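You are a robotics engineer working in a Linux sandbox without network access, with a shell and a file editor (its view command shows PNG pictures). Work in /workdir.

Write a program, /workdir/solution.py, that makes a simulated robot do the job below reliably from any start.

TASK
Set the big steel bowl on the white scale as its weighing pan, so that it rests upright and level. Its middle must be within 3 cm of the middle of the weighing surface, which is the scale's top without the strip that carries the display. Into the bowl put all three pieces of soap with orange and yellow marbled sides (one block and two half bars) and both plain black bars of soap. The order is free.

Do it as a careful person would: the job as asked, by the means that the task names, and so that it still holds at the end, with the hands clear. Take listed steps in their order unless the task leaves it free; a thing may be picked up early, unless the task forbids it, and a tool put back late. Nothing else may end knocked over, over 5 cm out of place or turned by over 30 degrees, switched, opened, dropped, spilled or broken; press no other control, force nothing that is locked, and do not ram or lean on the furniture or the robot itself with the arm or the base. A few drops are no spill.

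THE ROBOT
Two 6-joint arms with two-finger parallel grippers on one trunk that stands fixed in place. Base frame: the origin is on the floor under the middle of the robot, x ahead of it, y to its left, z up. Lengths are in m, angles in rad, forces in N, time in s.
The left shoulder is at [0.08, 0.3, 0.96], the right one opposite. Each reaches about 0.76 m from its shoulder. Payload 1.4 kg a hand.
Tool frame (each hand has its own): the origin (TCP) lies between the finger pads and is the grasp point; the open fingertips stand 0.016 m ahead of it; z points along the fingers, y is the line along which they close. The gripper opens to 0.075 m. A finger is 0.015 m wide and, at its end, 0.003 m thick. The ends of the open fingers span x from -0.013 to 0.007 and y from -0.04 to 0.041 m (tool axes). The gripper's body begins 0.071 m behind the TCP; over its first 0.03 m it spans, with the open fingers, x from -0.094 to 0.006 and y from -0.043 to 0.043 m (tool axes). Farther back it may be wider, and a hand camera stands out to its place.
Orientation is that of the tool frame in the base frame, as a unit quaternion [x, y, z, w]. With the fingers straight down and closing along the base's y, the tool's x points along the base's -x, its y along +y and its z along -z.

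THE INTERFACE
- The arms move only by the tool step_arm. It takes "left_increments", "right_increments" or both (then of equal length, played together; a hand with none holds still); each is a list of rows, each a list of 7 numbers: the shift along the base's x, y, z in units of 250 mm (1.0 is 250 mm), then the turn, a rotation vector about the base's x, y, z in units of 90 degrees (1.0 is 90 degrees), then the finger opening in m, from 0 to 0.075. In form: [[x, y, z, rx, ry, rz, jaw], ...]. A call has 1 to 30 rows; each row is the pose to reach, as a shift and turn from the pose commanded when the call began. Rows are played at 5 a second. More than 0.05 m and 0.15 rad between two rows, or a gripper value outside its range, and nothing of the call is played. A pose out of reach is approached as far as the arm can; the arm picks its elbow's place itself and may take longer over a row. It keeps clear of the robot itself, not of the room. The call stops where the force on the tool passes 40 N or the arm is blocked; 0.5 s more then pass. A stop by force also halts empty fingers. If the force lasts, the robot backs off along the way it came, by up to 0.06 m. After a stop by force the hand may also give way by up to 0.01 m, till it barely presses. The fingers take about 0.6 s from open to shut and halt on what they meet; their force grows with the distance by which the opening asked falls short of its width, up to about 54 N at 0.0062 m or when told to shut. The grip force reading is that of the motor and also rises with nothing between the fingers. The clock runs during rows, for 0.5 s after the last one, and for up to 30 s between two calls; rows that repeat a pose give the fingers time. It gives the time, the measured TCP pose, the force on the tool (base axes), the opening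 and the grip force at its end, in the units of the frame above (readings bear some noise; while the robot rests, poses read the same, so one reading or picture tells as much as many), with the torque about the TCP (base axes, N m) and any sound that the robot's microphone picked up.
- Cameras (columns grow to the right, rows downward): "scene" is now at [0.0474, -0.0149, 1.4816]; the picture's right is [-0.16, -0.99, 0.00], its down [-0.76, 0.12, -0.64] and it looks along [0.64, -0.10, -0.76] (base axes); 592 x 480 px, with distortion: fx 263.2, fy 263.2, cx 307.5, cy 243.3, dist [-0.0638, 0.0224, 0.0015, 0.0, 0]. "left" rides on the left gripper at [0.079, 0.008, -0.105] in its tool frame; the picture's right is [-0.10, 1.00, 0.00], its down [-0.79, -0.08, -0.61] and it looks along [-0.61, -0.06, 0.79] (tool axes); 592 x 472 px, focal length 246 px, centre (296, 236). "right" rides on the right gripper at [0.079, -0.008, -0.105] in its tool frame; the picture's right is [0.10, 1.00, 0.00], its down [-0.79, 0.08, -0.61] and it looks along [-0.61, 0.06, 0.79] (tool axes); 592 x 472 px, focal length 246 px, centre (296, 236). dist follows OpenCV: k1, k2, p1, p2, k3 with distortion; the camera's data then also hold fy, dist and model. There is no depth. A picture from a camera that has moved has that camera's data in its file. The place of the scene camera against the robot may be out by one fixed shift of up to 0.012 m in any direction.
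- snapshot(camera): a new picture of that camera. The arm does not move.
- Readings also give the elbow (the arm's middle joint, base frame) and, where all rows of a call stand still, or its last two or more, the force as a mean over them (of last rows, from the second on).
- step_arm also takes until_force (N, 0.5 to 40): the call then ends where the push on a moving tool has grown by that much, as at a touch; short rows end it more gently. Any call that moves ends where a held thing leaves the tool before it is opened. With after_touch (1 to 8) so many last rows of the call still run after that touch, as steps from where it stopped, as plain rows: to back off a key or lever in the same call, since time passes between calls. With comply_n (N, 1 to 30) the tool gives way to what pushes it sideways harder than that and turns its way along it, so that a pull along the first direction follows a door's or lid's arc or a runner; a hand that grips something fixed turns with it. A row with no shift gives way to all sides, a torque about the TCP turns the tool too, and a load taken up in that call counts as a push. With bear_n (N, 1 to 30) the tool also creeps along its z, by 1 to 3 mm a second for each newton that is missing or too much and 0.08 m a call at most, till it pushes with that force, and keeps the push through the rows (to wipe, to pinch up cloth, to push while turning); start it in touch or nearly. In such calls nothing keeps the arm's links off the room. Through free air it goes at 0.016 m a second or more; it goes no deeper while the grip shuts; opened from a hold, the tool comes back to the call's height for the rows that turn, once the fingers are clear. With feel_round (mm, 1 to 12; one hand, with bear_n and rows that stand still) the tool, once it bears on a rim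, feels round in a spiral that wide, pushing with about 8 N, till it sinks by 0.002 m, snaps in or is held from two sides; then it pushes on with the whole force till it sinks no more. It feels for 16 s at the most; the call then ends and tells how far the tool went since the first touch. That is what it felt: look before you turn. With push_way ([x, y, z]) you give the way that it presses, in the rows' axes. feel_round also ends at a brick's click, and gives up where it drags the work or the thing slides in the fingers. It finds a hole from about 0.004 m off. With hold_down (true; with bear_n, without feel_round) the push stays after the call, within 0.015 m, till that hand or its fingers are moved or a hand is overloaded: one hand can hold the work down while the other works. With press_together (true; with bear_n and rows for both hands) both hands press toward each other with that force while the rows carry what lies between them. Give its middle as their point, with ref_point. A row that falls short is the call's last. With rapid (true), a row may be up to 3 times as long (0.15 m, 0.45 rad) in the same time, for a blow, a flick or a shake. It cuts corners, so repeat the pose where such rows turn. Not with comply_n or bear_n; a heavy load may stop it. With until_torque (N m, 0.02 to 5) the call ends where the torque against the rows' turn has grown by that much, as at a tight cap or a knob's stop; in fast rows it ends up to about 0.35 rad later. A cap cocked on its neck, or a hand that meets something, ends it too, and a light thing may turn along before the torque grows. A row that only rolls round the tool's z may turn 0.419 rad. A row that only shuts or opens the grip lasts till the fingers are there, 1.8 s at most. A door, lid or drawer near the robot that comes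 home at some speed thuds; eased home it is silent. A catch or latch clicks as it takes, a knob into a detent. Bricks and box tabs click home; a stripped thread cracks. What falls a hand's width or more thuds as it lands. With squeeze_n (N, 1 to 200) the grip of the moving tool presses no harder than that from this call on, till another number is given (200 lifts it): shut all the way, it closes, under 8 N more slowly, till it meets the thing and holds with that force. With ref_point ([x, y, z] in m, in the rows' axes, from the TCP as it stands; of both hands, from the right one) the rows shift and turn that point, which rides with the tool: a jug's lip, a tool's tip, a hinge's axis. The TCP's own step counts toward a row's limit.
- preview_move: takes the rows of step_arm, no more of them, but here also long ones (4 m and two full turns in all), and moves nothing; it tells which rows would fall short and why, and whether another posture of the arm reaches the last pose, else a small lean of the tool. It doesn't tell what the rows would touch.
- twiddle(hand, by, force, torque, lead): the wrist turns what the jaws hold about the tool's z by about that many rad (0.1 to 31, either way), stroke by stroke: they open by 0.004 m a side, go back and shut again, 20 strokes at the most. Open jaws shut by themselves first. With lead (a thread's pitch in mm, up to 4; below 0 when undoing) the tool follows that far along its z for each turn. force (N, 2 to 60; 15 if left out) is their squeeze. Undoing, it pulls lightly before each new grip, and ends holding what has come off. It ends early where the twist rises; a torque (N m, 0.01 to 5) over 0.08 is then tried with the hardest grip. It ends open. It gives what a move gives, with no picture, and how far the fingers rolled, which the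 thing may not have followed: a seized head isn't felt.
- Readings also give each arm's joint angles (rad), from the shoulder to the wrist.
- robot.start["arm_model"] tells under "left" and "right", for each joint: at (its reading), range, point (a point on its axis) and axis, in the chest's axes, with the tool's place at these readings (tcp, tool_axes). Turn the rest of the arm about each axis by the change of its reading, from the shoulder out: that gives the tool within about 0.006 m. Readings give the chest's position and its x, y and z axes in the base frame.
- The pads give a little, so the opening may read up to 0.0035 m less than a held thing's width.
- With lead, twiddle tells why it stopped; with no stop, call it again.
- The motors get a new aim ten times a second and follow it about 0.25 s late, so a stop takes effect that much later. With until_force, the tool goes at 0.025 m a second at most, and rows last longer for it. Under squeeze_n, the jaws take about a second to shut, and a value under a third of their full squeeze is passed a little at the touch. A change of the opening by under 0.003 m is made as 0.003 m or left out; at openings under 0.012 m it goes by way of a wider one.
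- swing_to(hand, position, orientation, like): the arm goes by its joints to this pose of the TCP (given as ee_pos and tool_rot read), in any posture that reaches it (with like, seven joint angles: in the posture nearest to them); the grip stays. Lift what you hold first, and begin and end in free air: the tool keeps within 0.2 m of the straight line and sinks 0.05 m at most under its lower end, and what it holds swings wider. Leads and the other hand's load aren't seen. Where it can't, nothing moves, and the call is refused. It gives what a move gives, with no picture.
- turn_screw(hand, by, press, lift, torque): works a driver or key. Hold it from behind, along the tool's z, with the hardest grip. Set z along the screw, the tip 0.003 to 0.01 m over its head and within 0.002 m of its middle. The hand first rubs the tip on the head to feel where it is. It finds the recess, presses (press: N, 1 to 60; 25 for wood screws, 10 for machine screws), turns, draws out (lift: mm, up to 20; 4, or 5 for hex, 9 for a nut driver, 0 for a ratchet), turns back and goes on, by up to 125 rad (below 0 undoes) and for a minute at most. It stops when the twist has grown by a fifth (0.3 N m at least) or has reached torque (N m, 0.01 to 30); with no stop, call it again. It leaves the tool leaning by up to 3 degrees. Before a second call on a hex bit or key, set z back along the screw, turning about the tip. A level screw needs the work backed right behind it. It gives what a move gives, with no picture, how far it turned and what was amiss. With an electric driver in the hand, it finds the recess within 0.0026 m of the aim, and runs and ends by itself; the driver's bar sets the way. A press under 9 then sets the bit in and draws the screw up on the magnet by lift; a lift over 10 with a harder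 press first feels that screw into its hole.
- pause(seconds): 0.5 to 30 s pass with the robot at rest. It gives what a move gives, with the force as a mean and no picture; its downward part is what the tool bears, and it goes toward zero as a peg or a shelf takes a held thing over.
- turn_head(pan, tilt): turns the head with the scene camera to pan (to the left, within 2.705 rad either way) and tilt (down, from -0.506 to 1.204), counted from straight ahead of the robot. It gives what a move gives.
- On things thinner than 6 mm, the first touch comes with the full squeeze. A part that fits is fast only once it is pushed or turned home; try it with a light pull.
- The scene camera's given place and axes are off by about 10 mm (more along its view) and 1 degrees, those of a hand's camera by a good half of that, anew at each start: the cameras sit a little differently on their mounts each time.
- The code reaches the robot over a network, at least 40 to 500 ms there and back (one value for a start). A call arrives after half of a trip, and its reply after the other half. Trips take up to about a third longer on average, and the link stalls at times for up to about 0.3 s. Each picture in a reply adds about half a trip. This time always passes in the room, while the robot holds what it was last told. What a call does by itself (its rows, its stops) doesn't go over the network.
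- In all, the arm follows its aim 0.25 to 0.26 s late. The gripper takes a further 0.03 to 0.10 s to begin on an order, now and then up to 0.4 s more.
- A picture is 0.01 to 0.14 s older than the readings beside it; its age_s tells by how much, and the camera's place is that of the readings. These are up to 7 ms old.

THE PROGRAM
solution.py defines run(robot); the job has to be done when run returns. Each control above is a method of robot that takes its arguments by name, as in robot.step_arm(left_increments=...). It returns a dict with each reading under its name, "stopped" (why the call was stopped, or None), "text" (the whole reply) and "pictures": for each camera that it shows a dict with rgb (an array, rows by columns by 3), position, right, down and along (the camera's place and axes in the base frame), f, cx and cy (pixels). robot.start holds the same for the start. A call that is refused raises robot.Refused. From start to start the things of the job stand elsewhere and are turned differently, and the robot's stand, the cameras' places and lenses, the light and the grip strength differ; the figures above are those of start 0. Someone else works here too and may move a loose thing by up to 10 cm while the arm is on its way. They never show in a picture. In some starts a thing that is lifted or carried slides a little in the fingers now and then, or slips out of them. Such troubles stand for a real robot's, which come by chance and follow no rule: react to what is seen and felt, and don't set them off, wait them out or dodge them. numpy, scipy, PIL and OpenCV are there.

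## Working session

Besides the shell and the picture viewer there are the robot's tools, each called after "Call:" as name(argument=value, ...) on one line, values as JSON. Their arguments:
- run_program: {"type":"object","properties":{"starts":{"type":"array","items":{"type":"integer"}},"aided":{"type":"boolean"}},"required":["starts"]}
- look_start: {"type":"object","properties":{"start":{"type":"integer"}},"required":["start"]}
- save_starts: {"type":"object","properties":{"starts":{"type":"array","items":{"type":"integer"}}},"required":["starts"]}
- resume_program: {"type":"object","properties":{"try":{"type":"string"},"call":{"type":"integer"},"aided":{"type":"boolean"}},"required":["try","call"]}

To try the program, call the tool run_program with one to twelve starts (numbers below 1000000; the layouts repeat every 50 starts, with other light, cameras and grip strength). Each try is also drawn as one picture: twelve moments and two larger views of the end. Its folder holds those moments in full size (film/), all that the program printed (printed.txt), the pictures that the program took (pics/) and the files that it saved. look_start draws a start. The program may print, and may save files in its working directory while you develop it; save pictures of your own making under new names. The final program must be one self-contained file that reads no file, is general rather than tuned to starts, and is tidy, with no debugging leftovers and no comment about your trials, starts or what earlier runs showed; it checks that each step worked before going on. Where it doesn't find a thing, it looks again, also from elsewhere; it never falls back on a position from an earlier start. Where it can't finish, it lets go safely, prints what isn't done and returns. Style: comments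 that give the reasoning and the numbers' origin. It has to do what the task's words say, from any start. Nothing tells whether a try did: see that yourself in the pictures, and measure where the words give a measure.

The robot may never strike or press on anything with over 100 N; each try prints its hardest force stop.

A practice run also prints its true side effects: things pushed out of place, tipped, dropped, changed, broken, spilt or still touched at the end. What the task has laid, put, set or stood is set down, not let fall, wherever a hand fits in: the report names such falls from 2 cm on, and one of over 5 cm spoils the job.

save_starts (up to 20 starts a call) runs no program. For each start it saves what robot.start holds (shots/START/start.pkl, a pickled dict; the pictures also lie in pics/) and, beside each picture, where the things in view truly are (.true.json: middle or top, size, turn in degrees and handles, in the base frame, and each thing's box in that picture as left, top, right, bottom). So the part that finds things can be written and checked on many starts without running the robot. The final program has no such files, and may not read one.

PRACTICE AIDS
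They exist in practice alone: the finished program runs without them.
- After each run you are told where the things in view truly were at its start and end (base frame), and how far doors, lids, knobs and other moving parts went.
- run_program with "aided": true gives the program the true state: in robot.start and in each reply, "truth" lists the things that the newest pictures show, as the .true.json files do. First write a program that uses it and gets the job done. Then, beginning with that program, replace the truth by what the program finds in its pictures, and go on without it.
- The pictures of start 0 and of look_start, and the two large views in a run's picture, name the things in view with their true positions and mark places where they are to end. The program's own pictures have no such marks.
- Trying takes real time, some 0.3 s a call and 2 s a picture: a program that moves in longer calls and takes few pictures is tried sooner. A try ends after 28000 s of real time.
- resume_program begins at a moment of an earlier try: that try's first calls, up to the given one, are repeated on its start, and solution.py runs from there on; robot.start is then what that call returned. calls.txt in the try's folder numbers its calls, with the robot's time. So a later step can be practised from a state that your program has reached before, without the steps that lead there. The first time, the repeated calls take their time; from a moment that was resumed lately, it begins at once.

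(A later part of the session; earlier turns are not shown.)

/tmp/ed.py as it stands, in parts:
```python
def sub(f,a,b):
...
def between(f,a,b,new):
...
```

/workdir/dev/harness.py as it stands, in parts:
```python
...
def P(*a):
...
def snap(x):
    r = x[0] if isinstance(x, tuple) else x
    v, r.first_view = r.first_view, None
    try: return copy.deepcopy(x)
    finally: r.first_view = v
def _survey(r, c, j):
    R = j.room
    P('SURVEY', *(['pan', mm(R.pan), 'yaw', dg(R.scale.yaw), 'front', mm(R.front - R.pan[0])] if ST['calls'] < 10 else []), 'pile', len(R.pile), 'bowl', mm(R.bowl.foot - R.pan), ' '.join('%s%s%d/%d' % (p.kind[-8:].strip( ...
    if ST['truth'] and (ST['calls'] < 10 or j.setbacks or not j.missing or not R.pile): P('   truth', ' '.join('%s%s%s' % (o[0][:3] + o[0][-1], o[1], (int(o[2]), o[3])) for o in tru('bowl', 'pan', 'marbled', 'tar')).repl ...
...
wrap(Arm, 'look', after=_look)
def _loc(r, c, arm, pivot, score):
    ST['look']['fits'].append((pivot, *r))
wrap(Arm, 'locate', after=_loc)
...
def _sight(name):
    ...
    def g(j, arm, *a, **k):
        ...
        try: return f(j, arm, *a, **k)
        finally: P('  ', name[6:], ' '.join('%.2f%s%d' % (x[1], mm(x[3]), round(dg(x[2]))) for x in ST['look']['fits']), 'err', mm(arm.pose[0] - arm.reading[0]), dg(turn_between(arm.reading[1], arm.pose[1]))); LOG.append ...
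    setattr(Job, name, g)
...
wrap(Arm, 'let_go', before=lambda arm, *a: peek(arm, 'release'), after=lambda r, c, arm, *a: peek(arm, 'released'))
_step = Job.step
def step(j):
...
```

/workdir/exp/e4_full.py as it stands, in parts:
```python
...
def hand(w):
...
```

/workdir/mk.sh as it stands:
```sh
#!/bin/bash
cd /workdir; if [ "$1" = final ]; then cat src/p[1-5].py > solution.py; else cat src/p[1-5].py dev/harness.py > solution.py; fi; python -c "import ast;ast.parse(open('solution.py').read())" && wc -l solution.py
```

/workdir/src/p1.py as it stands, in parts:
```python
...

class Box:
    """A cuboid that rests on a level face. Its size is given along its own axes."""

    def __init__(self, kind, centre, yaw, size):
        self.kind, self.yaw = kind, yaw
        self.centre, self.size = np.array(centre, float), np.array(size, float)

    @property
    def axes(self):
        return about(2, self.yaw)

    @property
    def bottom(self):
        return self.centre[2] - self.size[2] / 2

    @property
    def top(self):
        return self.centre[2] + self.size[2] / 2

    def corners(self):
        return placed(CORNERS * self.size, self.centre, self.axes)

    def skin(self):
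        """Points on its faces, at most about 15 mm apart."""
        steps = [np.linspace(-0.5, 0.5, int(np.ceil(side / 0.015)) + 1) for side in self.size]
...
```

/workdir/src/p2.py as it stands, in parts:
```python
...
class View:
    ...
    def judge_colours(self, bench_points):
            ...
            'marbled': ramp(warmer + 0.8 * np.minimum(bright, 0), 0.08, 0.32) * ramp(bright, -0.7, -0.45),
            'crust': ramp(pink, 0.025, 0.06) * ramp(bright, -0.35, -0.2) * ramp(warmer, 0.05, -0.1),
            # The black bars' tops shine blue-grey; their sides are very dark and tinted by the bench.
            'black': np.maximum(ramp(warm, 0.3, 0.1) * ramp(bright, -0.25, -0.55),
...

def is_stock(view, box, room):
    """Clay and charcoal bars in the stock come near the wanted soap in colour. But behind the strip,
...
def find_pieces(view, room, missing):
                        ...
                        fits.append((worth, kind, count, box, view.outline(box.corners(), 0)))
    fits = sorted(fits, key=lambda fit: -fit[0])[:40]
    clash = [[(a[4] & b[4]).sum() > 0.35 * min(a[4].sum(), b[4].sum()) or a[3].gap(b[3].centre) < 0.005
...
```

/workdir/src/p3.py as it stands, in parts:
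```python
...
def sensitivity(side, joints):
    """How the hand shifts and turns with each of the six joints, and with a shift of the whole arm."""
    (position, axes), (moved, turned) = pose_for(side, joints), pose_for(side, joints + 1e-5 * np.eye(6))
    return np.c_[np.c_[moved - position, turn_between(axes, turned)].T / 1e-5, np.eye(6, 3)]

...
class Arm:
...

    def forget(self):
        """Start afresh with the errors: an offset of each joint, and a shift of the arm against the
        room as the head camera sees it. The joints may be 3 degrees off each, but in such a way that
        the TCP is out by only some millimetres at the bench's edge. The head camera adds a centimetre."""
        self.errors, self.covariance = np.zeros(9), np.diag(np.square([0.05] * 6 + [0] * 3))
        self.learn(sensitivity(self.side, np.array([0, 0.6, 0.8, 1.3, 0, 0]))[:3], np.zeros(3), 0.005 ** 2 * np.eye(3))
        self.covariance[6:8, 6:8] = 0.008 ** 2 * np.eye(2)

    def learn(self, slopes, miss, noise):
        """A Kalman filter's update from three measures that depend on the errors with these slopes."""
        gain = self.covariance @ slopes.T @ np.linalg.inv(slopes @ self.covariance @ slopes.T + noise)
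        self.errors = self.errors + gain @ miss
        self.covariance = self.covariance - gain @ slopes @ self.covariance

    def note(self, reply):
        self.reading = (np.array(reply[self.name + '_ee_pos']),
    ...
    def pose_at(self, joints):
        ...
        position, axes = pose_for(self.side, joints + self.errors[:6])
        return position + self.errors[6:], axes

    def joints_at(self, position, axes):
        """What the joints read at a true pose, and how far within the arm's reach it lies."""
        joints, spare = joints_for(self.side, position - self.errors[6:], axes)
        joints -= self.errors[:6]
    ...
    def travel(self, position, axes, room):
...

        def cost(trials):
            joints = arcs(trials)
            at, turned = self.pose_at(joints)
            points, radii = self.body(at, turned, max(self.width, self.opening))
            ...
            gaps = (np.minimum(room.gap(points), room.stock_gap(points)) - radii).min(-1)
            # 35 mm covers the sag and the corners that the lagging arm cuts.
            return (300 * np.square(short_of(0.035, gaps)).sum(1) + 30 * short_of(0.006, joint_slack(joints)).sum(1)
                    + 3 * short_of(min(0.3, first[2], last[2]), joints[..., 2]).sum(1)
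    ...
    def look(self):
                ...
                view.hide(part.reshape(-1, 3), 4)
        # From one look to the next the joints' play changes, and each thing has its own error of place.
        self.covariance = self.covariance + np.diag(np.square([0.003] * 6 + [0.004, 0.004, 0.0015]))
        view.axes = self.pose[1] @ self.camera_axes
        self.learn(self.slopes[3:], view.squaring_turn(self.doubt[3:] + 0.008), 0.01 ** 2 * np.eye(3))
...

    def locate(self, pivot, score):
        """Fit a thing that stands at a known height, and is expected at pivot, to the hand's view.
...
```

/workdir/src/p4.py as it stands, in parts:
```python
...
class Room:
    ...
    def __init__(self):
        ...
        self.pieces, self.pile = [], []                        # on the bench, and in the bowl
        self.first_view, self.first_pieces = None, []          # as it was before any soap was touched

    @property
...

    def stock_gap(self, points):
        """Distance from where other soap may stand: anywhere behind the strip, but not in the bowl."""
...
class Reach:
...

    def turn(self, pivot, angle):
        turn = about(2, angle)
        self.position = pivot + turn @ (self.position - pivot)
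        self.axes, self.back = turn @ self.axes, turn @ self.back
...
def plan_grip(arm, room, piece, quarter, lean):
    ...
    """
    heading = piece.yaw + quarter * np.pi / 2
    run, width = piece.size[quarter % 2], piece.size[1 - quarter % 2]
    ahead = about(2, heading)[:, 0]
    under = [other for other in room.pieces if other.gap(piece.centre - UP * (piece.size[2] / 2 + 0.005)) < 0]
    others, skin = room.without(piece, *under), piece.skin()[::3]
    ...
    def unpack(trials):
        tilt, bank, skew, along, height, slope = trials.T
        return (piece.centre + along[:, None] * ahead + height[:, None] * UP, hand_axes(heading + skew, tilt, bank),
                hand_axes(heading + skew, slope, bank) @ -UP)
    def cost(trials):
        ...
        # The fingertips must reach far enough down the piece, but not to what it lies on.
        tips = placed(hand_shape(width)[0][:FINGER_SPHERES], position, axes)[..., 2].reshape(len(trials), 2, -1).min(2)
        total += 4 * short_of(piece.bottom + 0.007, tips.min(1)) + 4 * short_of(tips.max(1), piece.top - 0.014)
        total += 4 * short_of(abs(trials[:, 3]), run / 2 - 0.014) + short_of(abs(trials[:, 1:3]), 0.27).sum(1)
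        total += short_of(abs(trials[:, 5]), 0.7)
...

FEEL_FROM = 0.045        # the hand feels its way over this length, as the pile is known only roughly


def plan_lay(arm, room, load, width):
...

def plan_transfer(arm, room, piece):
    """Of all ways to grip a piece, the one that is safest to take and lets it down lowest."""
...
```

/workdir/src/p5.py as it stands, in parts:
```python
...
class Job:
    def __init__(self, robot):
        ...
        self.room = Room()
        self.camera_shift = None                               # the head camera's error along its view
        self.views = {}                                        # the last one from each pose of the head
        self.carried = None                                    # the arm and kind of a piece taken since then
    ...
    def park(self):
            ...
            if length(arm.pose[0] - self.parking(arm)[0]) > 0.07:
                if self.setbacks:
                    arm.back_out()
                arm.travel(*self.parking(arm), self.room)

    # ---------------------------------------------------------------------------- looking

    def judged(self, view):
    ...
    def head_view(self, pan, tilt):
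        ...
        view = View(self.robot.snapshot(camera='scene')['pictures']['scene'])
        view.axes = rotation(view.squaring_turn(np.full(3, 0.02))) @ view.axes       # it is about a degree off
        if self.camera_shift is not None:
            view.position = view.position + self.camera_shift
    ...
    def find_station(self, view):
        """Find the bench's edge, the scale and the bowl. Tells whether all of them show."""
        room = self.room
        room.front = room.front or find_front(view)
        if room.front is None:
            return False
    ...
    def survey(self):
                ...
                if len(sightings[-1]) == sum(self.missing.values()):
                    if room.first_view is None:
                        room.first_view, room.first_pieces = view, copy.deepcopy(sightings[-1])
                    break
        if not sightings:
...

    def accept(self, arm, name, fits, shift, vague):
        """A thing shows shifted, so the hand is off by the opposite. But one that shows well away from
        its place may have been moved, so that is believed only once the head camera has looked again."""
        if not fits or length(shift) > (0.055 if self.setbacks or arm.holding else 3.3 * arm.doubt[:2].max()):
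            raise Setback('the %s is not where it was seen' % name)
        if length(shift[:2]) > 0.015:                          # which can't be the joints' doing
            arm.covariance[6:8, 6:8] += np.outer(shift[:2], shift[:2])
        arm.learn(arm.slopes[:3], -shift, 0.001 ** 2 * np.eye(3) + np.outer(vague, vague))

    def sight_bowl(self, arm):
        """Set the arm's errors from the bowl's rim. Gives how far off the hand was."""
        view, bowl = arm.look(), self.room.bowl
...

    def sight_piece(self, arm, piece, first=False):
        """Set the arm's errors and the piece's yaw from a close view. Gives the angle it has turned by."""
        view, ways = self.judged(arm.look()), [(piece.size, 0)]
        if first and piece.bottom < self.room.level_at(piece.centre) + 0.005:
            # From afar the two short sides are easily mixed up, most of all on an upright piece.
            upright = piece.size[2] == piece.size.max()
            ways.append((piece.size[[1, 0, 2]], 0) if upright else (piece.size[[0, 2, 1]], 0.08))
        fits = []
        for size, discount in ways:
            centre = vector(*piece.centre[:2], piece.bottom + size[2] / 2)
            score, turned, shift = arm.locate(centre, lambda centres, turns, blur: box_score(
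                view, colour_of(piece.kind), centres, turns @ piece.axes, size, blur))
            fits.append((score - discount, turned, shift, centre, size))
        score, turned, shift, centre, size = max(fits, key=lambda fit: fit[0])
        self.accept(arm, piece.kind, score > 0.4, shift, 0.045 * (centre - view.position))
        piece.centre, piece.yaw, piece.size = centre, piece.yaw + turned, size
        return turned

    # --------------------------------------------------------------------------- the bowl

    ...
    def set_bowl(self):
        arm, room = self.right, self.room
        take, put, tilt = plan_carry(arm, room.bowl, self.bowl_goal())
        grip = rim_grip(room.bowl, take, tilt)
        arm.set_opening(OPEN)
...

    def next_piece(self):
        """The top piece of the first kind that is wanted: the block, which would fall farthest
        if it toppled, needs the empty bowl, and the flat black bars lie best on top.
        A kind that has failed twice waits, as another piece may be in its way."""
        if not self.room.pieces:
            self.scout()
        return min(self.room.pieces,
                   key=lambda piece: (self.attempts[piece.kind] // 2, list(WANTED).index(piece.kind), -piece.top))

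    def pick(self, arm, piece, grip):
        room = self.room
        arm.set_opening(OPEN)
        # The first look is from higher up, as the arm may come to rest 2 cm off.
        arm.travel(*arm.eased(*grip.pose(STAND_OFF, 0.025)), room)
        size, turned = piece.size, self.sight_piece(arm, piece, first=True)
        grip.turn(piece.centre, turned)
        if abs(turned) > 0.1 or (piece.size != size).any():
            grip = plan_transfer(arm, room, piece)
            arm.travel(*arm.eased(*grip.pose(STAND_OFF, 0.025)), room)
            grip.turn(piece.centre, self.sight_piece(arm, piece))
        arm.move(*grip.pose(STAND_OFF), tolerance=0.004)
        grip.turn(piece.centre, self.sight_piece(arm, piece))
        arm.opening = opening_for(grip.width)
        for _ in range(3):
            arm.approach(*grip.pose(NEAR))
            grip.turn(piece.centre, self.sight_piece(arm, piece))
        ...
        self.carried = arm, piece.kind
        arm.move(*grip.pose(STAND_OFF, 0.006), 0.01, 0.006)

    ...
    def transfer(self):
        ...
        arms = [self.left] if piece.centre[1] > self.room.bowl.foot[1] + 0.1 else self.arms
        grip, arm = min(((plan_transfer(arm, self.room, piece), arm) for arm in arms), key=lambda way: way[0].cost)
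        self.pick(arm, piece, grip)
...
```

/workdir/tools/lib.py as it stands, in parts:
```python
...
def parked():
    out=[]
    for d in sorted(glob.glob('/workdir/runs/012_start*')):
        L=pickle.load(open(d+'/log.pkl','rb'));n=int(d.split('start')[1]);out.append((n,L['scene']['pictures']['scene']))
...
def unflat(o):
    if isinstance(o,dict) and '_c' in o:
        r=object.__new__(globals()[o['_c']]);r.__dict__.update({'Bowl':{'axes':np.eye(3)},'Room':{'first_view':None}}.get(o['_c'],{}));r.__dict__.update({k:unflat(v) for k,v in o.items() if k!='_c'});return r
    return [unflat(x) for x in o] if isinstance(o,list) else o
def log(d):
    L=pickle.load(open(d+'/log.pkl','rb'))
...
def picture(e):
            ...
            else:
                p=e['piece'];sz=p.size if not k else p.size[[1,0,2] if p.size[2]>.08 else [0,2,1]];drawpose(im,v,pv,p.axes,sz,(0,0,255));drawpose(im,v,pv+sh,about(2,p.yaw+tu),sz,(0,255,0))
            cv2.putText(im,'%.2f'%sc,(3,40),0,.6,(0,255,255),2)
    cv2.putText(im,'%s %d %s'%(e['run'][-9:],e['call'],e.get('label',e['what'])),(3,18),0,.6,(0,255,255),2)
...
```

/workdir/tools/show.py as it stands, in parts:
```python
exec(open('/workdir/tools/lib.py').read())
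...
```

View /workdir/view/a.png

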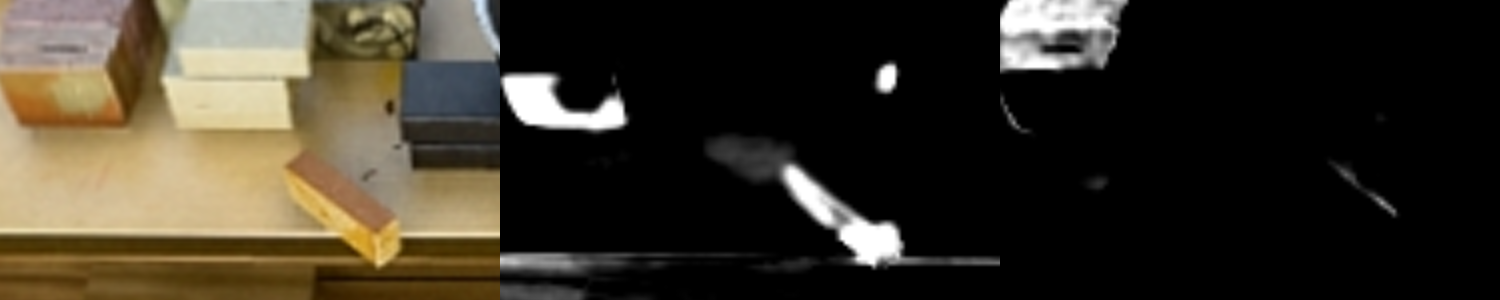

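```bash
cd /workdir && cp -r src /tmp/src_v3 && cat > /tmp/e1.py <<'E'
exec(open('/tmp/ed.py').read())
between('src/p1.py','class Box:','    def corners(self):','''class Box:
    """A cuboid, level unless it is given other axes. Its size is given along its own axes."""

    def __init__(self, kind, centre, yaw, size):
        self.kind, self.axes = kind, about(2, yaw)
        self.centre, self.size = np.array(centre, float), np.array(size, float)

    @property
    def yaw(self):
        return np.arctan2(self.axes[1, 0], self.axes[0, 0])

    @property
    def leans(self):
        return self.axes[2, 2] < 0.9999

    @property
    def bottom(self):
        return self.centre[2] - abs(self.axes[2]) @ self.size / 2

    @property
    def top(self):
        return 2 * self.centre[2] - self.bottom

''')
sub('src/p2.py',"""            'crust': ramp(pink, 0.025, 0.06) * ramp(bright, -0.35, -0.2) * ramp(warmer, 0.05, -0.1),
""","""            # The crust on one face is pink, and turns brown in the shade.
            'crust': ramp(pink, 0.025, 0.06) * ramp(bright + pink, -0.3, -0.15) * ramp(warmer - 2 * pink, -0.03, -0.18),
""")
between('src/p2.py','def is_stock(','    fits = sorted(fits','''def credit(view, box, room):
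    """What speaks for or against a fit besides its score, from where all the pieces last were seen.

    Clay and charcoal bars in the stock come near the wanted soap in colour and score up to 0.67.
    But a piece that lies there either did so before, or it has brought its colour with it.
    """
    def share(some):
        return match_box(some, box.kind, box.centre[None], box.axes[None], box.size, 0)[1][0]

    in_stock, earlier = box.centre[0] - room.front - STOCK_FROM, room.settled_view
    if share(view) < 0.3 or room.bowl.outside(box.corners()).min() < -0.008:
        return -1
    if any(decoy.gap(box.centre) < 0.01 for decoy in room.decoys):
        return -1
    if any(colour_of(piece.kind) == box.kind and piece.gap(box.centre) < 0.005 for piece in room.settled):
        return 0.05
    if earlier is None:
        return -1.5 * np.clip(in_stock, 0, 0.1)
    if in_stock > 0 and share(earlier) > 0.6 * share(view):
        return -1
    return 0.12 * (share(view) - share(earlier)) / share(view) - 0.12 * (in_stock > 0)


def find_pieces(view, room, missing):
    """The set of boxes that best explains the picture, with no more of a kind than are missing."""
    places = bench_grid(room.front + 0.005, 0.26, 0.006)
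    places[:, 2] = room.level_at(places)
    in_strip = places[:, 0] < room.front + STOCK_FROM
    fits = []
    for kind, part in itertools.product(missing, (in_strip, ~in_strip)):
        for size, count, discount in resting_ways(kind):
            if count <= missing[kind]:
                for box, score in search_box(view, colour_of(kind), np.array(size), places[part], 4):
                    worth = (score + credit(view, box, room) - discount - 0.55) * count       # true fits: 0.6 to 0.95
                    if worth > 0:
                        fits.append((worth, kind, count, box, view.outline(box.corners(), 0)))
''')
sub('src/p4.py',"""        self.first_view, self.first_pieces = None, []          # as it was before any soap was touched
""","""        self.settled_view, self.settled = None, []             # when all pieces last showed, with nothing amiss
        self.decoys = []                                       # what a close look showed to be other soap
""")
# filter
sub('src/p3.py','''    """How the hand shifts and turns with each of the six joints, and with a shift of the whole arm."""''','''    """How the hand shifts and turns with each of the six joints, and with two shifts of the whole arm."""''')
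sub('src/p3.py',"np.eye(6, 3)]","np.eye(6, 3), np.eye(6, 3)]")
between('src/p3.py','    def forget(self):','    def learn(self','''    def forget(self):
        """Start afresh with the errors: an offset of each joint, a shift of the arm against the room
        as the head camera sees it, and a further shift against the thing at hand. The joints may be
        3 degrees off each, but in such a way that the TCP is out by only some millimetres at the
        bench's edge. The head camera adds a centimetre."""
        self.errors, self.covariance = np.zeros(12), np.diag(np.square([0.05] * 6 + [0] * 6))
        self.learn(sensitivity(self.side, np.array([0, 0.6, 0.8, 1.3, 0, 0]))[:3], np.zeros(3), 0.005 ** 2 * np.eye(3))
        self.covariance[6:8, 6:8] = 0.008 ** 2 * np.eye(2)

    def change_target(self):
        """Each thing has its own error of place, which says nothing about the next one's."""
        self.errors[9:] = self.covariance[9:] = self.covariance[:, 9:] = 0
        self.covariance[9:, 9:] = np.diag(np.square([0.005, 0.005, 0.002]))

''')
sub('src/p3.py',"return position + self.errors[6:], axes","return position + self.errors[6:9] + self.errors[9:], axes")
sub('src/p3.py',"position - self.errors[6:], axes)","position - self.errors[6:9] - self.errors[9:], axes)")
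sub('src/p3.py',"""        # From one look to the next the joints' play changes, and each thing has its own error of place.
        self.covariance = self.covariance + np.diag(np.square([0.003] * 6 + [0.004, 0.004, 0.0015]))
""","""        # From one look to the next the joints' play and the links' bending change.
        self.covariance = self.covariance + np.diag(np.square([0.003] * 6 + [0.0005] * 3 + [0.003, 0.003, 0.001]))
""")
between('src/p3.py','    def locate(self',None,'''    def locate(self, pivot, score, loose=0.0):
        """Fit a thing that is expected at pivot to the hand's view. It stands level at a known
        height, unless it is loose (up to 1): then it may lean in any way.

        score(centres, turns, blur) rates poses of the thing. Gives the score, the rotation that
        it has turned by, and how far from its expected place it shows against the fingers.
        """
        doubt = np.r_[self.doubt[:3] + (0.005, 0.005, 0.002), 0.008, 0.008, 0.12]
        doubt += loose * np.array([0.004, 0.004, 0.008, 0.2, 0.2, 0.1])

        def cost(blur):
            return lambda some: (0.008 * np.square(some / doubt).sum(1)
                                 - score(pivot + some[:, :3], rotation(some[:, 3:]), blur))

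        tipping = 1 if loose else 0.3
        spreads = [doubt * (scale, scale, 1, tipping, tipping, scale) for scale in (0.5, 1, 1.5, 2.5)]
        coarse = [minimise(cost(4), np.zeros(6), spread, 6, 400)[0] for spread in spreads]
        middle = [minimise(cost(2), start, doubt * 0.5, 7, 200)[0] for start in coarse]
        best, _ = min((minimise(cost(0), start, doubt * 0.25, 8, 200) for start in middle), key=lambda fit: fit[1])
        best, lowest = minimise(cost(0), best, doubt * 0.15, 12, 200)
        if loose:
            return -lowest, rotation(best[3:]), best[:3]
        # What a level thing seems to lean by is the hand's own error.
        return -lowest, about(2, best[5]), best[:3] + np.cross(best[3:] * (1, 1, 0), self.pose[0] - pivot)

''')
sub('src/p3.py',"""            # 35 mm covers the sag and the corners that the lagging arm cuts.
            return (300""","""            # A load stays over the bench, so that it can't slip to the floor.
            overhang = room.overhang(at + turned @ load.mean(0)).sum(1) if self.holding else 0
            # 35 mm covers the sag and the corners that the lagging arm cuts.
            return (1.5 * overhang + 300""")
sub('src/p4.py','''    def stock_gap(self''','''    def overhang(self, points):
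        """How far points lie before the middle of the free strip."""
        return short_of(self.front + 0.055, points[..., 0])

    def stock_gap(self''')
between('src/p4.py','    def turn(self, pivot, angle):','        self.position = pivot','    def turn(self, pivot, turn):\n')
between('src/p4.py','    heading = piece.yaw + quarter','    under = [','''    frame = piece.axes @ about(2, quarter * np.pi / 2)
    run, width = piece.size[quarter % 2], piece.size[1 - quarter % 2]
''')
between('src/p4.py','        return (piece.centre + along[:, None]','    def cost(trials):\n        position, axes, back = unpack(trials)\n        total = abs','''        return (piece.centre + vector(along, 0, height) @ frame.T, frame @ hand_axes(skew, tilt, bank),
                frame @ hand_axes(skew, slope, bank) @ -UP)

''')
between('src/p4.py','        tips = placed(hand_shape(width)',"        total += 4 * short_of(abs(trials[:, 3]), run",'''        tips = placed(hand_shape(width)[0][:FINGER_SPHERES], position - piece.centre, axes) @ frame[:, 2]
        tips = piece.size[2] / 2 + tips.reshape(len(trials), 2, -1).min(2)
        total += 4 * short_of(0.007, tips.min(1)) + 4 * short_of(tips.max(1), piece.size[2] - 0.014)
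''')
sub('src/p4.py',"""

FEEL_FROM = 0.045 ""","""

def plan_lift(arm, room, grip):
    \"\"\"Back out with a piece, but towards the bench's edge only as far as there is no other way.\"\"\"
    ways = STAND_OFF * grip.back + vector(np.arange(0, 0.04, 0.004), 0, 0.006)
    at = grip.position + ways[:, None] * np.array([[0.4], [0.7], [1]])
    axes = np.broadcast_to(grip.axes, at.shape + (3,))
    points, radii = arm.body(at, axes, arm.width)
    points, radii = np.concatenate([points, placed(arm.load, at, axes)], 2), np.r_[radii, np.zeros(len(arm.load))]
    gaps = (np.minimum(room.gap(points), room.stock_gap(points)) - radii).min(2)
    free = (gaps > np.minimum(0.014, gaps[0] - 0.001)).all(1) & (arm.slack(at, axes).min(1) > 0.004)
    costs = room.overhang(at[:, -1] + grip.axes @ arm.load.mean(0))
    return at[np.argmin(np.where(free, costs, 1)), -1], grip.axes


FEEL_FROM = 0.045 """)
sub('src/p4.py',"def plan_transfer(",'''def other_ways(piece, room, may_lean):
    """How else a piece that was seen from afar may lie, each way with a discount on its score."""
    ways = [(piece.size, 0)]
    if piece.bottom < room.level_at(piece.centre) + 0.005:
        # The two short sides are easily mixed up, most of all on an upright piece.
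        ways.append((piece.size[[1, 0, 2]], 0) if piece.size[2] == piece.size.max() else (piece.size[[0, 2, 1]], 0.08))
    # One that has fallen may lean on its neighbour with any side.
    for (size, discount), tipped in itertools.product(ways, [0 * UP] + may_lean * list(0.4 * FLAT_CIRCLE[::6])):
        way = Box(piece.kind, piece.centre, piece.yaw, size)
        way.axes = way.axes @ rotation(tipped)
        way.centre[2] += piece.bottom - way.bottom
        yield way, discount + 0.06 * way.leans


def plan_transfer(''')
# job
sub('src/p5.py',"""        self.camera_shift = None                               # the head camera's error along its view
""","""        self.camera_turn = self.camera_shift = None            # how the head camera is off on its mount
""")
sub('src/p5.py',"""        view.axes = rotation(view.squaring_turn(np.full(3, 0.02))) @ view.axes       # it is about a degree off
""","""        if self.camera_turn is None:                           # about a degree
            self.camera_turn = rotation(view.squaring_turn(np.full(3, 0.02)) @ view.axes)
        view.axes = view.axes @ self.camera_turn
""")
sub('src/p5.py',"""                    if room.first_view is None:
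                        room.first_view, room.first_pieces = view, copy.deepcopy(sightings[-1])
""","""                    if not self.setbacks:
                        room.settled_view, room.settled = view, copy.deepcopy(sightings[-1])
""")
between('src/p5.py','    def accept(self','    def sight_bowl','''    def accept(self, arm, name, fits, shift, vague):
        """A thing shows shifted, so the hand is off by the opposite. But one that shows well away from
        its place may have been moved, so that is believed only once the head camera has looked again."""
        expected = 0.005 + 2.7 * arm.doubt[:2].max()
        if not fits or length(shift) > (0.055 if self.setbacks or arm.holding else expected):
            raise Setback('the %s is not where it was seen' % name)
        if length(shift[:2]) > expected:                       # which can't be the arm's doing
            arm.covariance[9:11, 9:11] += np.outer(shift[:2], shift[:2])
        arm.learn(arm.slopes[:3], -shift, 0.001 ** 2 * np.eye(3) + np.outer(vague, vague))

''')
between('src/p5.py','    def sight_piece(','    # --------------------------------------------------------------------------- the bowl','''    def sight_piece(self, arm, piece, first=False):
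        """Set the arm's errors and the piece's pose from a close view. Gives the turn that it has made."""
        view, room, fits = self.judged(arm.look()), self.room, []
        for way, discount in other_ways(piece, room, self.setbacks > 0) if first else [(piece, 0)]:
            score, turn, shift = arm.locate(way.centre, lambda centres, turns, blur: box_score(
                view, colour_of(piece.kind), centres, turns @ way.axes, way.size, blur), way.leans * (1 if first else 0.2))
            fits.append((score - discount, turn, shift, way))
        score, turn, shift, way = max(fits, key=lambda fit: fit[0])
        # Close up, marbled pieces score from 0.62 and black ones from 0.45. The clay bars come to 0.57.
        if score < 0.6 and colour_of(piece.kind) == 'marbled' and piece.centre[0] > room.front + STOCK_FROM:
            room.decoys.append(piece)
            raise Setback('other soap was taken for the %s' % piece.kind)
        found = shift * (first and way.leans)
        self.accept(arm, piece.kind, score > 0.4, shift - found, 0.045 * (way.centre - view.position))
        turn = turn @ way.axes @ piece.axes.T
        piece.centre, piece.axes, piece.size = way.centre + found, turn @ piece.axes, way.size
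        return turn

''')
sub('src/p5.py',"""        arm, room = self.right, self.room
        take, put""","""        arm, room = self.right, self.room
        arm.change_target()
        take, put""")
between('src/p5.py','    def next_piece(self):','        arm.move(*grip.pose(STAND_OFF), tolerance=0.004)','''    def next_piece(self):
        """A piece of the first kind that is wanted: the block, which would fall farthest if it
        toppled, needs the empty bowl, and the flat black bars lie best on top. A kind that has
        failed three times waits, as another piece may be in its way."""
        def rank(piece):
            # One that has come to a new place may lie on the other, so it goes first.
            moved = min((length((piece.centre - old.centre)[:2]) for old in self.room.settled), default=0)
            return self.attempts[piece.kind] // 3, list(WANTED).index(piece.kind), -moved, -piece.top

        if not self.room.pieces:
            self.scout()
        return min(self.room.pieces, key=rank)

    def pick(self, arm, piece, grip):
        room = self.room
        arm.set_opening(OPEN)
        # The first look is from higher up, as the arm may come to rest 2 cm off.
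        arm.travel(*arm.eased(*grip.pose(STAND_OFF, 0.025)), room)
        size, turn = piece.size, self.sight_piece(arm, piece, first=True)
        grip.turn(piece.centre, turn)
        if length(turn_between(np.eye(3), turn)) > 0.1 or piece.leans or (piece.size != size).any():
            grip = plan_transfer(arm, room, piece)
            arm.travel(*arm.eased(*grip.pose(STAND_OFF, 0.025)), room)
            grip.turn(piece.centre, self.sight_piece(arm, piece))
''')
sub('src/p5.py',"        arm.move(*grip.pose(STAND_OFF, 0.006), 0.01, 0.006)","        arm.move(*plan_lift(arm, room, grip), 0.01, 0.006)")
sub('src/p5.py',"""        room = self.room
        lay = plan_lay""","""        room = self.room
        arm.change_target()
        lay = plan_lay""")
sub('src/p5.py',"""        grip, arm = min(((plan_transfer""","""        for arm in arms:
            arm.change_target()
        grip, arm = min(((plan_transfer""")
sub('src/p5.py',"""                if self.setbacks:
                    arm.back_out()
                arm.travel(*self.parking(arm), self.room)
""","""                if self.setbacks:
                    arm.back_out()
                arm.travel(*self.parking(arm), self.room)
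                if self.setbacks == 3:                         # it may have learnt from a wrong fit
                    arm.forget()
""")
# harness
sub('dev/harness.py',"v, r.first_view = r.first_view, None","v, r.settled_view = r.settled_view, None")
sub('dev/harness.py',"finally: r.first_view = v","finally: r.settled_view = v")
sub('dev/harness.py',"""def _loc(r, c, arm, pivot, score):
    ST['look']['fits'].append((pivot, *r))""","""def _loc(r, c, arm, pivot, score, *a):
    way = dict(zip(score.__code__.co_freevars, (x.cell_contents for x in score.__closure__))).get('way')
    ST['look']['fits'].append((pivot, *r, way and (r[1] @ way.axes, way.size)))""")
sub('dev/harness.py',"""' '.join('%.2f%s%d' % (x[1], mm(x[3]), round(dg(x[2]))) for x in ST['look']['fits'])""","""' '.join('%.2f%s%d' % (x[1], mm(x[3]), round(dg(np.arctan2(x[2][1, 0], x[2][0, 0])))) + ('/%d' % dg(np.arccos(x[4][0][2, 2])) if x[4] and x[4][0][2, 2] < .9999 else '') for x in (ST['look']['fits'][:1] + sorted(ST['look']['fits'][1:], key=lambda x: -x[1])[:2]))""")
sub('dev/harness.py',"_step = Job.step","""DROP = 0
_play0 = Arm.play; _rng = np.random.default_rng()
def _dropplay(arm, poses, *a, **k):
    d = ST.get('drop')
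    if d is not None and arm.holding and arm.name == 'left' and length(poses[-1][0] - arm.aim[0]) > 0.03:
        if d >= 1: ST['drop'] = d - 1 if len(poses) == 1 else 0.999
        if d < 1 or len(poses) > 1:
            d = ST.pop('drop')
            _play0(arm, poses[:max(1, int(len(poses) * d))] if len(poses) > 1 else [(arm.aim[0] + (.3 + .7 * d) * (poses[0][0] - arm.aim[0]), arm.aim[1])], *a, **k)
            P('DROP at', mm(placed(arm.load, *arm.pose).mean(0) - ST['job'].room.pan * (1, 1, 0)))
            arm.opening = arm.width + 0.01; _play0(arm, [arm.aim], hold=4); arm.opening = 0; _play0(arm, [arm.aim], hold=4)
            return
    return _play0(arm, poses, *a, **k)
Arm.play = _dropplay
def _arm_drop(r, c, arm, *a):
    ST.pop('drop', 0)
    if arm.name == 'left' and not ST['job'].setbacks and _rng.random() < DROP: ST['drop'] = _rng.random() + (_rng.random() < .65)
wrap(Arm, 'take', after=_arm_drop)
wrap(None, 'plan_lift', after=lambda r, c, arm, room, grip: P('   lift', mm(r[0] - grip.position), 'from edge', mm((r[0] + r[1] @ arm.load.mean(0))[0] - room.front)))
_step = Job.step""")
sub('tools/lib.py',"{'first_view':None}","{'settled_view':None,'settled':[],'decoys':[]}")
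sub('tools/lib.py',"for k,v in o.items() if k!='_c'});return r","""for k,v in o.items() if k!='_c'})
        if 'yaw' in o:r.axes=about(2,o['yaw'])
        return r""")
between('tools/lib.py',"                p=e['piece'];sz=","            cv2.putText(im,'%.2f'","""                p=e['piece'];drawpose(im,v,p.centre,p.axes,p.size,(0,0,255))
                if len(e['fits'][k])>4:drawpose(im,v,pv+sh,*e['fits'][k][4],(0,255,0))
""")
E
python /tmp/e1.py && ./mk.sh && cat > /tmp/a2.py <<'E'
exec(open('/workdir/tools/lib.py').read())
# replay surveys
for d in sys.argv[1:]:
  for d in sorted(glob.glob('/workdir/runs/'+d)):
    L=[e for e in log(d) if e['what']=='survey' and 'label' not in e];sv,st=None,[];ax=L[0]['axes'];npile=-1
    for e in L:
        r=e['room'];v=view_of(e);v.judge_colours(bench_grid(r.front+.02,.06,.02));v.hide(r.bowl.skin(),2)
        miss={k:WANTED[k]-sum(p.kind==k for p in r.pile) for k in WANTED};miss={k:c for k,c in miss.items() if c}
        r.settled_view,r.settled=sv,st;t=time.time();P=find_pieces(v,r,miss)
        print(d[-10:],e['call'],'%.1fs'%(time.time()-t),len(P)-sum(miss.values()),' '.join('%s%s%d/%d'%(p.kind[-8:].strip()[:4],np.round(1000*(p.centre-r.pan*(1,1,0))).astype(int).tolist(),np.degrees(p.yaw)%180,p.size[2]*1000) for p in P).replace(', ',','))
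        if len(r.pile)!=npile and len(P)==sum(miss.values()):sv,st=v,P
        npile=len(r.pile)
E
python /tmp/a2.py '018_start34'
```

```text
1611 solution.py
18_start34 4 7.0s 0 lack[-20,143,874]90/27 lack[-20,143,900]90/27 half[-64,290,879]71/37 half[-64,290,916]71/37 ed b[-70,446,904]157/88
18_start34 63 7.7s 0 lack[-22,142,874]89/27 lack[-22,142,900]89/27 half[-65,289,879]70/37 half[-65,289,916]70/37 ed b[-70,446,904]159/88
18_start34 106 5.4s 0 lack[-21,147,874]91/27 lack[-21,147,900]91/27 half[-65,290,879]71/37 half[-65,290,916]71/37
18_start34 156 4.7s 0 lack[-23,143,874]89/27 lack[-23,143,900]89/27 half[-66,290,878]71/37
18_start34 180 4.8s 0 lack[-22,144,874]88/27 lack[-22,144,900]88/27 half[-100,231,878]48/37
18_start34 196 4.6s 0 lack[-26,143,874]89/27 lack[-26,143,900]89/27 half[-104,231,878]49/37
18_start34 214 4.5s 0 lack[-36,130,874]88/27 half[-110,232,878]49/37 lack[-30,209,874]112/27
18_start34 254 4.4s 0 lack[-30,129,874]88/27 half[-105,232,878]50/37 lack[-25,209,874]112/27
18_start34 264 4.5s 0 lack[-28,128,874]87/27 half[-103,231,878]49/37 lack[-22,208,874]112/27
18_start34 306 2.8s 0 lack[-28,129,874]88/27 lack[-24,213,874]108/27
18_start34 319 2.9s 0 lack[-24,129,874]88/27 lack[-20,214,874]108/27
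18_start34 339 2.7s 0 lack[-24,131,874]90/27 lack[-33,222,874]109/27
18_start34 374 2.9s 0 lack[-34,132,874]91/27 lack[-44,227,874]104/27
18_start34 406 3.0s 0 lack[-28,141,874]91/27 lack[-61,240,874]91/27
18_start34 414 3.0s 0 lack[-36,142,874]90/27 lack[-67,240,874]91/27
18_start34 423 3.1s 0 lack[-27,142,874]90/27 lack[-60,240,874]91/27
```

```bash
cd /workdir && sed -i 's/^DROP = .*/DROP = 0.7/' dev/harness.py && ./mk.sh
```

```text
1611 solution.py
```

Call:
run_program(starts=[34,8,10,11], aided=true)

```text
start 34: the program ran to its end; ended at 880 s after 418 calls; force stops 0; side effects: marbled soap half bar was let fall 3 cm into its place; marbled soap bar was let fall 3 cm into its place; tar soap bar was let fall 4 cm into its place; picture: runs/019_start34/film.png
truly, at the start (base frame, m): steel mixing bowl middle [0.641, -0.394, 0.922], turned -89.0 degrees; kitchen scale pan top [0.612, -0.13, 0.878], turned 90.0 degrees; marbled soap half bar middle [0.546, 0.16, 0.916], turned -90.0 degrees; marbled soap half bar middle [0.545, 0.159, 0.879], turned -90.0 degrees; marbled soap bar middle [0.538, 0.314, 0.904], turned -138.0 degrees; tar soap bar middle [0.59, 0.017, 0.9], turned -90.0 degrees; tar soap bar middle [0.586, 0.011, 0.873], turned -90.0 degrees; clay soap bar middle [0.608, 0.314, 0.893], turned -90.0 degrees; clay soap bar middle [0.63, 0.314, 0.893], turned -90.0 degrees; plain soap bar middle [0.627, 0.191, 0.873], turned -90.0 degrees; plain soap bar middle [0.627, 0.19, 0.9], turned -90.0 degrees; rose soap bar middle [0.652, 0.315, 0.893], turned -90.0 degrees; plain soap bar middle [0.629, 0.173, 0.929], turned -90.0 degrees; rose soap bar middle [0.672, 0.314, 0.892], turned -90.0 degrees; rose soap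 bar middle [0.695, 0.314, 0.892], turned -90.0 degrees; sage soap bar middle [0.695, 0.21, 0.893], turned -90.0 degrees
truly, at the end (base frame, m): steel mixing bowl middle [0.596, -0.125, 0.94], turned -73.0 degrees; marbled soap half bar middle [0.595, -0.114, 0.937], turned 153.0 degrees; marbled soap bar middle [0.56, -0.159, 0.941], turned -162.0 degrees; tar soap bar middle [0.585, -0.138, 0.912], turned -46.0 degrees; tar soap bar middle [0.591, -0.106, 0.969], turned -44.0 degrees; clay soap bar middle [0.608, 0.323, 0.893], turned -90.0 degrees
truly, parts that move: press lever turns from 0 (shut) to 90 (open) degrees: -0 at the start, -0 to -0 on the way, -0 at the end; press ram slides from 0 (shut) to 38 (open) mm: -0 at the start, -0 to -0 on the way, -0 at the end; kitchen scale tare button slides from 0 (shut) to 2 (open) mm: -0 at the start, -0 to -0 on the way, -0 at the end
Looking again, because the load slipped out of the fingers.
Looking again, because the marbled block is not where it was seen.
Looking again, because the marbled block is not where it was seen.
Looking again, because the load slipped out of the fingers.
Looking again, because the marbled block is not where it was seen.
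Looking again, because something is in the hand's way.
The bowl stands on the scale with all five pieces of soap in it.

start 8: the program ran to its end; ended at 967 s after 534 calls; force stops 0; side effects: none; picture: runs/019_start8/film.png
truly, at the start (base frame, m): steel mixing bowl middle [0.547, -0.433, 0.922], turned 89.0 degrees; kitchen scale pan top [0.512, -0.08, 0.878], turned 90.0 degrees; marbled soap half bar middle [0.446, 0.21, 0.916], turned -90.0 degrees; marbled soap half bar middle [0.445, 0.209, 0.879], turned -90.0 degrees; marbled soap bar middle [0.424, 0.32, 0.904], turned -151.0 degrees; tar soap bar middle [0.49, 0.067, 0.9], turned -90.0 degrees; tar soap bar middle [0.486, 0.061, 0.873], turned -90.0 degrees; clay soap bar middle [0.508, 0.364, 0.893], turned -90.0 degrees; plain soap bar middle [0.527, 0.241, 0.873], turned -90.0 degrees; plain soap bar middle [0.527, 0.24, 0.9], turned -90.0 degrees; clay soap bar middle [0.53, 0.364, 0.893], turned -90.0 degrees; plain soap bar middle [0.529, 0.223, 0.929], turned -90.0 degrees; rose soap bar middle [0.552, 0.365, 0.893], turned -90.0 degrees; rose soap bar middle [0.572, 0.364, 0.892], turned -90.0 degrees; sage soap bar middle [0.595, 0.26, 0.893], turned -90.0 degrees; rose soap bar middle [0.595, 0.364, 0.892], turned -90.0 degrees
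truly, at the end (base frame, m): steel mixing bowl middle [0.521, -0.074, 0.94], turned 89.0 degrees; marbled soap half bar middle [0.554, -0.034, 0.912], turned -29.0 degrees; marbled soap half bar middle [0.521, -0.061, 0.936], turned 158.0 degrees; marbled soap bar middle [0.524, -0.065, 0.901], turned -130.0 degrees; tar soap bar middle [0.497, -0.093, 0.918], turned -43.0 degrees; tar soap bar middle [0.497, -0.12, 0.935], turned -36.0 degrees; clay soap bar middle [0.508, 0.364, 0.893], turned -90.0 degrees; clay soap bar middle [0.53, 0.364, 0.893], turned -90.0 degrees; rose soap bar middle [0.552, 0.365, 0.893], turned -90.0 degrees; rose soap bar middle [0.572, 0.364, 0.892], turned -90.0 degrees; rose soap bar middle [0.595, 0.364, 0.892], turned -90.0 degrees
truly, parts that move: press lever turns from 0 (shut) to 90 (open) degrees: -0 at the start, -0 to -0 on the way, -0 at the end; press ram slides from 0 (shut) to 38 (open) mm: -0 at the start, -0 to -0 on the way, -0 at the end; kitchen scale tare button slides from 0 (shut) to 2 (open) mm: -0 at the start, -0 to -0 on the way, -0 at the end
Looking again, because the load slipped out of the fingers.
Looking again, because something is in the hand's way.
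Looking again, because something is in the hand's way.
Looking again, because something is in the hand's way.
Looking again, because something is in the hand's way.
Looking again, because the load slipped out of the fingers.
Looking again, because something is in the hand's way.
Looking again, because something is in the hand's way.
Looking again, because something is in the hand's way.
Looking again, because something is in the hand's way.
Looking again, because something is in the hand's way.
The bowl stands on the scale with all five pieces of soap in it.

start 10: the program ran to its end; ended at 1064 s after 437 calls; force stops 0; side effects: honey soap on the floor; tar soap was dropped, not set down; marbled soap half bar was let fall 4 cm into its place; tar soap bar was let fall 10 cm into its place; picture: runs/019_start10/film.png
truly, at the start (base frame, m): steel mixing bowl middle [0.68, -0.497, 0.922], turned -86.0 degrees; kitchen scale pan top [0.612, -0.13, 0.878], turned 90.0 degrees; marbled soap half bar middle [0.546, 0.16, 0.916], turned -90.0 degrees; marbled soap half bar middle [0.545, 0.159, 0.879], turned -90.0 degrees; marbled soap bar middle [0.545, 0.328, 0.904], turned -137.0 degrees; tar soap bar middle [0.59, 0.017, 0.9], turned -90.0 degrees; tar soap bar middle [0.586, 0.011, 0.873], turned -90.0 degrees; clay soap bar middle [0.608, 0.314, 0.893], turned -90.0 degrees; clay soap bar middle [0.63, 0.314, 0.893], turned -90.0 degrees; plain soap bar middle [0.627, 0.191, 0.873], turned -90.0 degrees; plain soap bar middle [0.627, 0.19, 0.9], turned -90.0 degrees; rose soap bar middle [0.652, 0.315, 0.893], turned -90.0 degrees; plain soap bar middle [0.629, 0.173, 0.929], turned -90.0 degrees; rose soap bar middle [0.672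, 0.314, 0.892], turned -90.0 degrees; rose soap bar middle [0.695, 0.314, 0.892], turned -90.0 degrees; sage soap bar middle [0.695, 0.21, 0.893], turned -90.0 degrees
truly, at the end (base frame, m): steel mixing bowl middle [0.594, -0.107, 0.95], turned -30.0 degrees; kitchen scale pan top [0.612, -0.13, 0.878], turned 90.0 degrees; marbled soap half bar middle [0.597, -0.106, 0.908], turned 159.0 degrees; marbled soap half bar middle [0.593, -0.108, 0.946], turned 160.0 degrees; marbled soap bar middle [0.371, 0.27, 0.02], turned 50.0 degrees; tar soap bar middle [0.564, -0.075, 0.969], turned -38.0 degrees; tar soap bar middle [0.56, 0.019, 0.993], turned -68.0 degrees; clay soap bar middle [0.608, 0.314, 0.893], turned -90.0 degrees
truly, parts that move: press ram slides from 0 (shut) to 38 (open) mm: -0 at the start, -0 to -0 on the way, -0 at the end; press lever turns from 0 (shut) to 90 (open) degrees: -0 at the start, -0 to -0 on the way, -0 at the end; kitchen scale tare button slides from 0 (shut) to 2 (open) mm: -0 at the start, -0 to -0 on the way, -0 at the end
Looking again, because the load slipped out of the fingers.
Looking again, because the marbled block is not where it was seen.
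Looking again, because other soap was taken for the marbled block.
Looking again, because the marbled half bar is not where it was seen.
Looking again, because the load slipped out of the fingers.
Looking again, because the fingers shut to 0 mm instead of 27 mm.
Looking again, because something is in the hand's way.
Looking again, because the load slipped out of the fingers.
Looking again, because the scale and the bowl are not in sight.
Looking again, because the scale and the bowl are not in sight.
Looking again, because the scale and the bowl are not in sight.
Looking again, because the scale and the bowl are not in sight.
Looking again, because the scale and the bowl are not in sight.
Looking again, because the scale and the bowl are not in sight.
Not done: 1 of the marbled block pieces not known to be in the bowl; 1 of the black bar pieces not known to be in the bowl.

start 11: the program ran to its end; ended at 1171 s after 515 calls; force stops 0; side effects: honey soap on the floor; tar soap was dropped, not set down; tar soap bar was let fall 12 cm into its place; picture: runs/019_start11/film.png
truly, at the start (base frame, m): steel mixing bowl middle [0.559, -0.339, 0.922], turned 12.0 degrees; kitchen scale pan top [0.562, -0.08, 0.878], turned 90.0 degrees; marbled soap half bar middle [0.496, 0.21, 0.916], turned -90.0 degrees; marbled soap half bar middle [0.495, 0.209, 0.879], turned -90.0 degrees; marbled soap bar middle [0.496, 0.314, 0.904], turned -82.0 degrees; tar soap bar middle [0.54, 0.067, 0.9], turned -90.0 degrees; tar soap bar middle [0.536, 0.061, 0.873], turned -90.0 degrees; clay soap bar middle [0.558, 0.364, 0.893], turned -90.0 degrees; plain soap bar middle [0.577, 0.241, 0.873], turned -90.0 degrees; plain soap bar middle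 [0.577, 0.24, 0.9], turned -90.0 degrees; clay soap bar middle [0.58, 0.364, 0.893], turned -90.0 degrees; plain soap bar middle [0.579, 0.223, 0.929], turned -90.0 degrees; rose soap bar middle [0.602, 0.365, 0.893], turned -90.0 degrees; rose soap bar middle [0.622, 0.364, 0.892], turned -90.0 degrees; sage soap bar middle [0.645, 0.26, 0.893], turned -90.0 degrees; rose soap bar middle [0.645, 0.364, 0.892], turned -90.0 degrees
truly, at the end (base frame, m): steel mixing bowl middle [0.574, -0.072, 0.94], turned 9.0 degrees; marbled soap half bar middle [0.557, -0.079, 0.913], turned 149.0 degrees; marbled soap half bar middle [0.585, -0.07, 0.893], turned 116.0 degrees; tar soap bar middle [0.548, -0.004, 0.938], turned -64.0 degrees; tar soap bar middle [0.55, -0.111, 0.929], turned -34.0 degrees; clay soap bar middle [0.558, 0.364, 0.893], turned -90.0 degrees; clay soap bar middle [0.58, 0.364, 0.893], turned -90.0 degrees; rose soap bar middle [0.602, 0.365, 0.893], turned -90.0 degrees
truly, parts that move: press lever turns from 0 (shut) to 90 (open) degrees: -0 at the start, -0 to -0 on the way, -0 at the end; press ram slides from 0 (shut) to 38 (open) mm: -0 at the start, -0 to -0 on the way, -0 at the end; kitchen scale tare button slides from 0 (shut) to 2 (open) mm: -0 at the start, -0 to -0 on the way, -0 at the end; desk fan vanes turns from 0 (shut) to 180 (open) degrees: 0 at the start, 0 to 0 on the way, 0 at the end; desk fan speed dial turns from 0 (shut) to 120 (open) degrees: 0 at the start, 0 to 0 on the way, 0 at the end
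Looking again, because the load slipped out of the fingers.
Looking again, because something is in the hand's way.
Looking again, because the load slipped out of the fingers.
Looking again, because the load slipped out of the fingers.
Looking again, because no more of the soap is in sight.
Looking again, because no more of the soap is in sight.
Looking again, because no more of the soap is in sight.
Looking again, because no more of the soap is in sight.
Looking again, because no more of the soap is in sight.
Looking again, because no more of the soap is in sight.
Looking again, because no more of the soap is in sight.
Not done: 1 of the marbled block pieces not known to be in the bowl.
```

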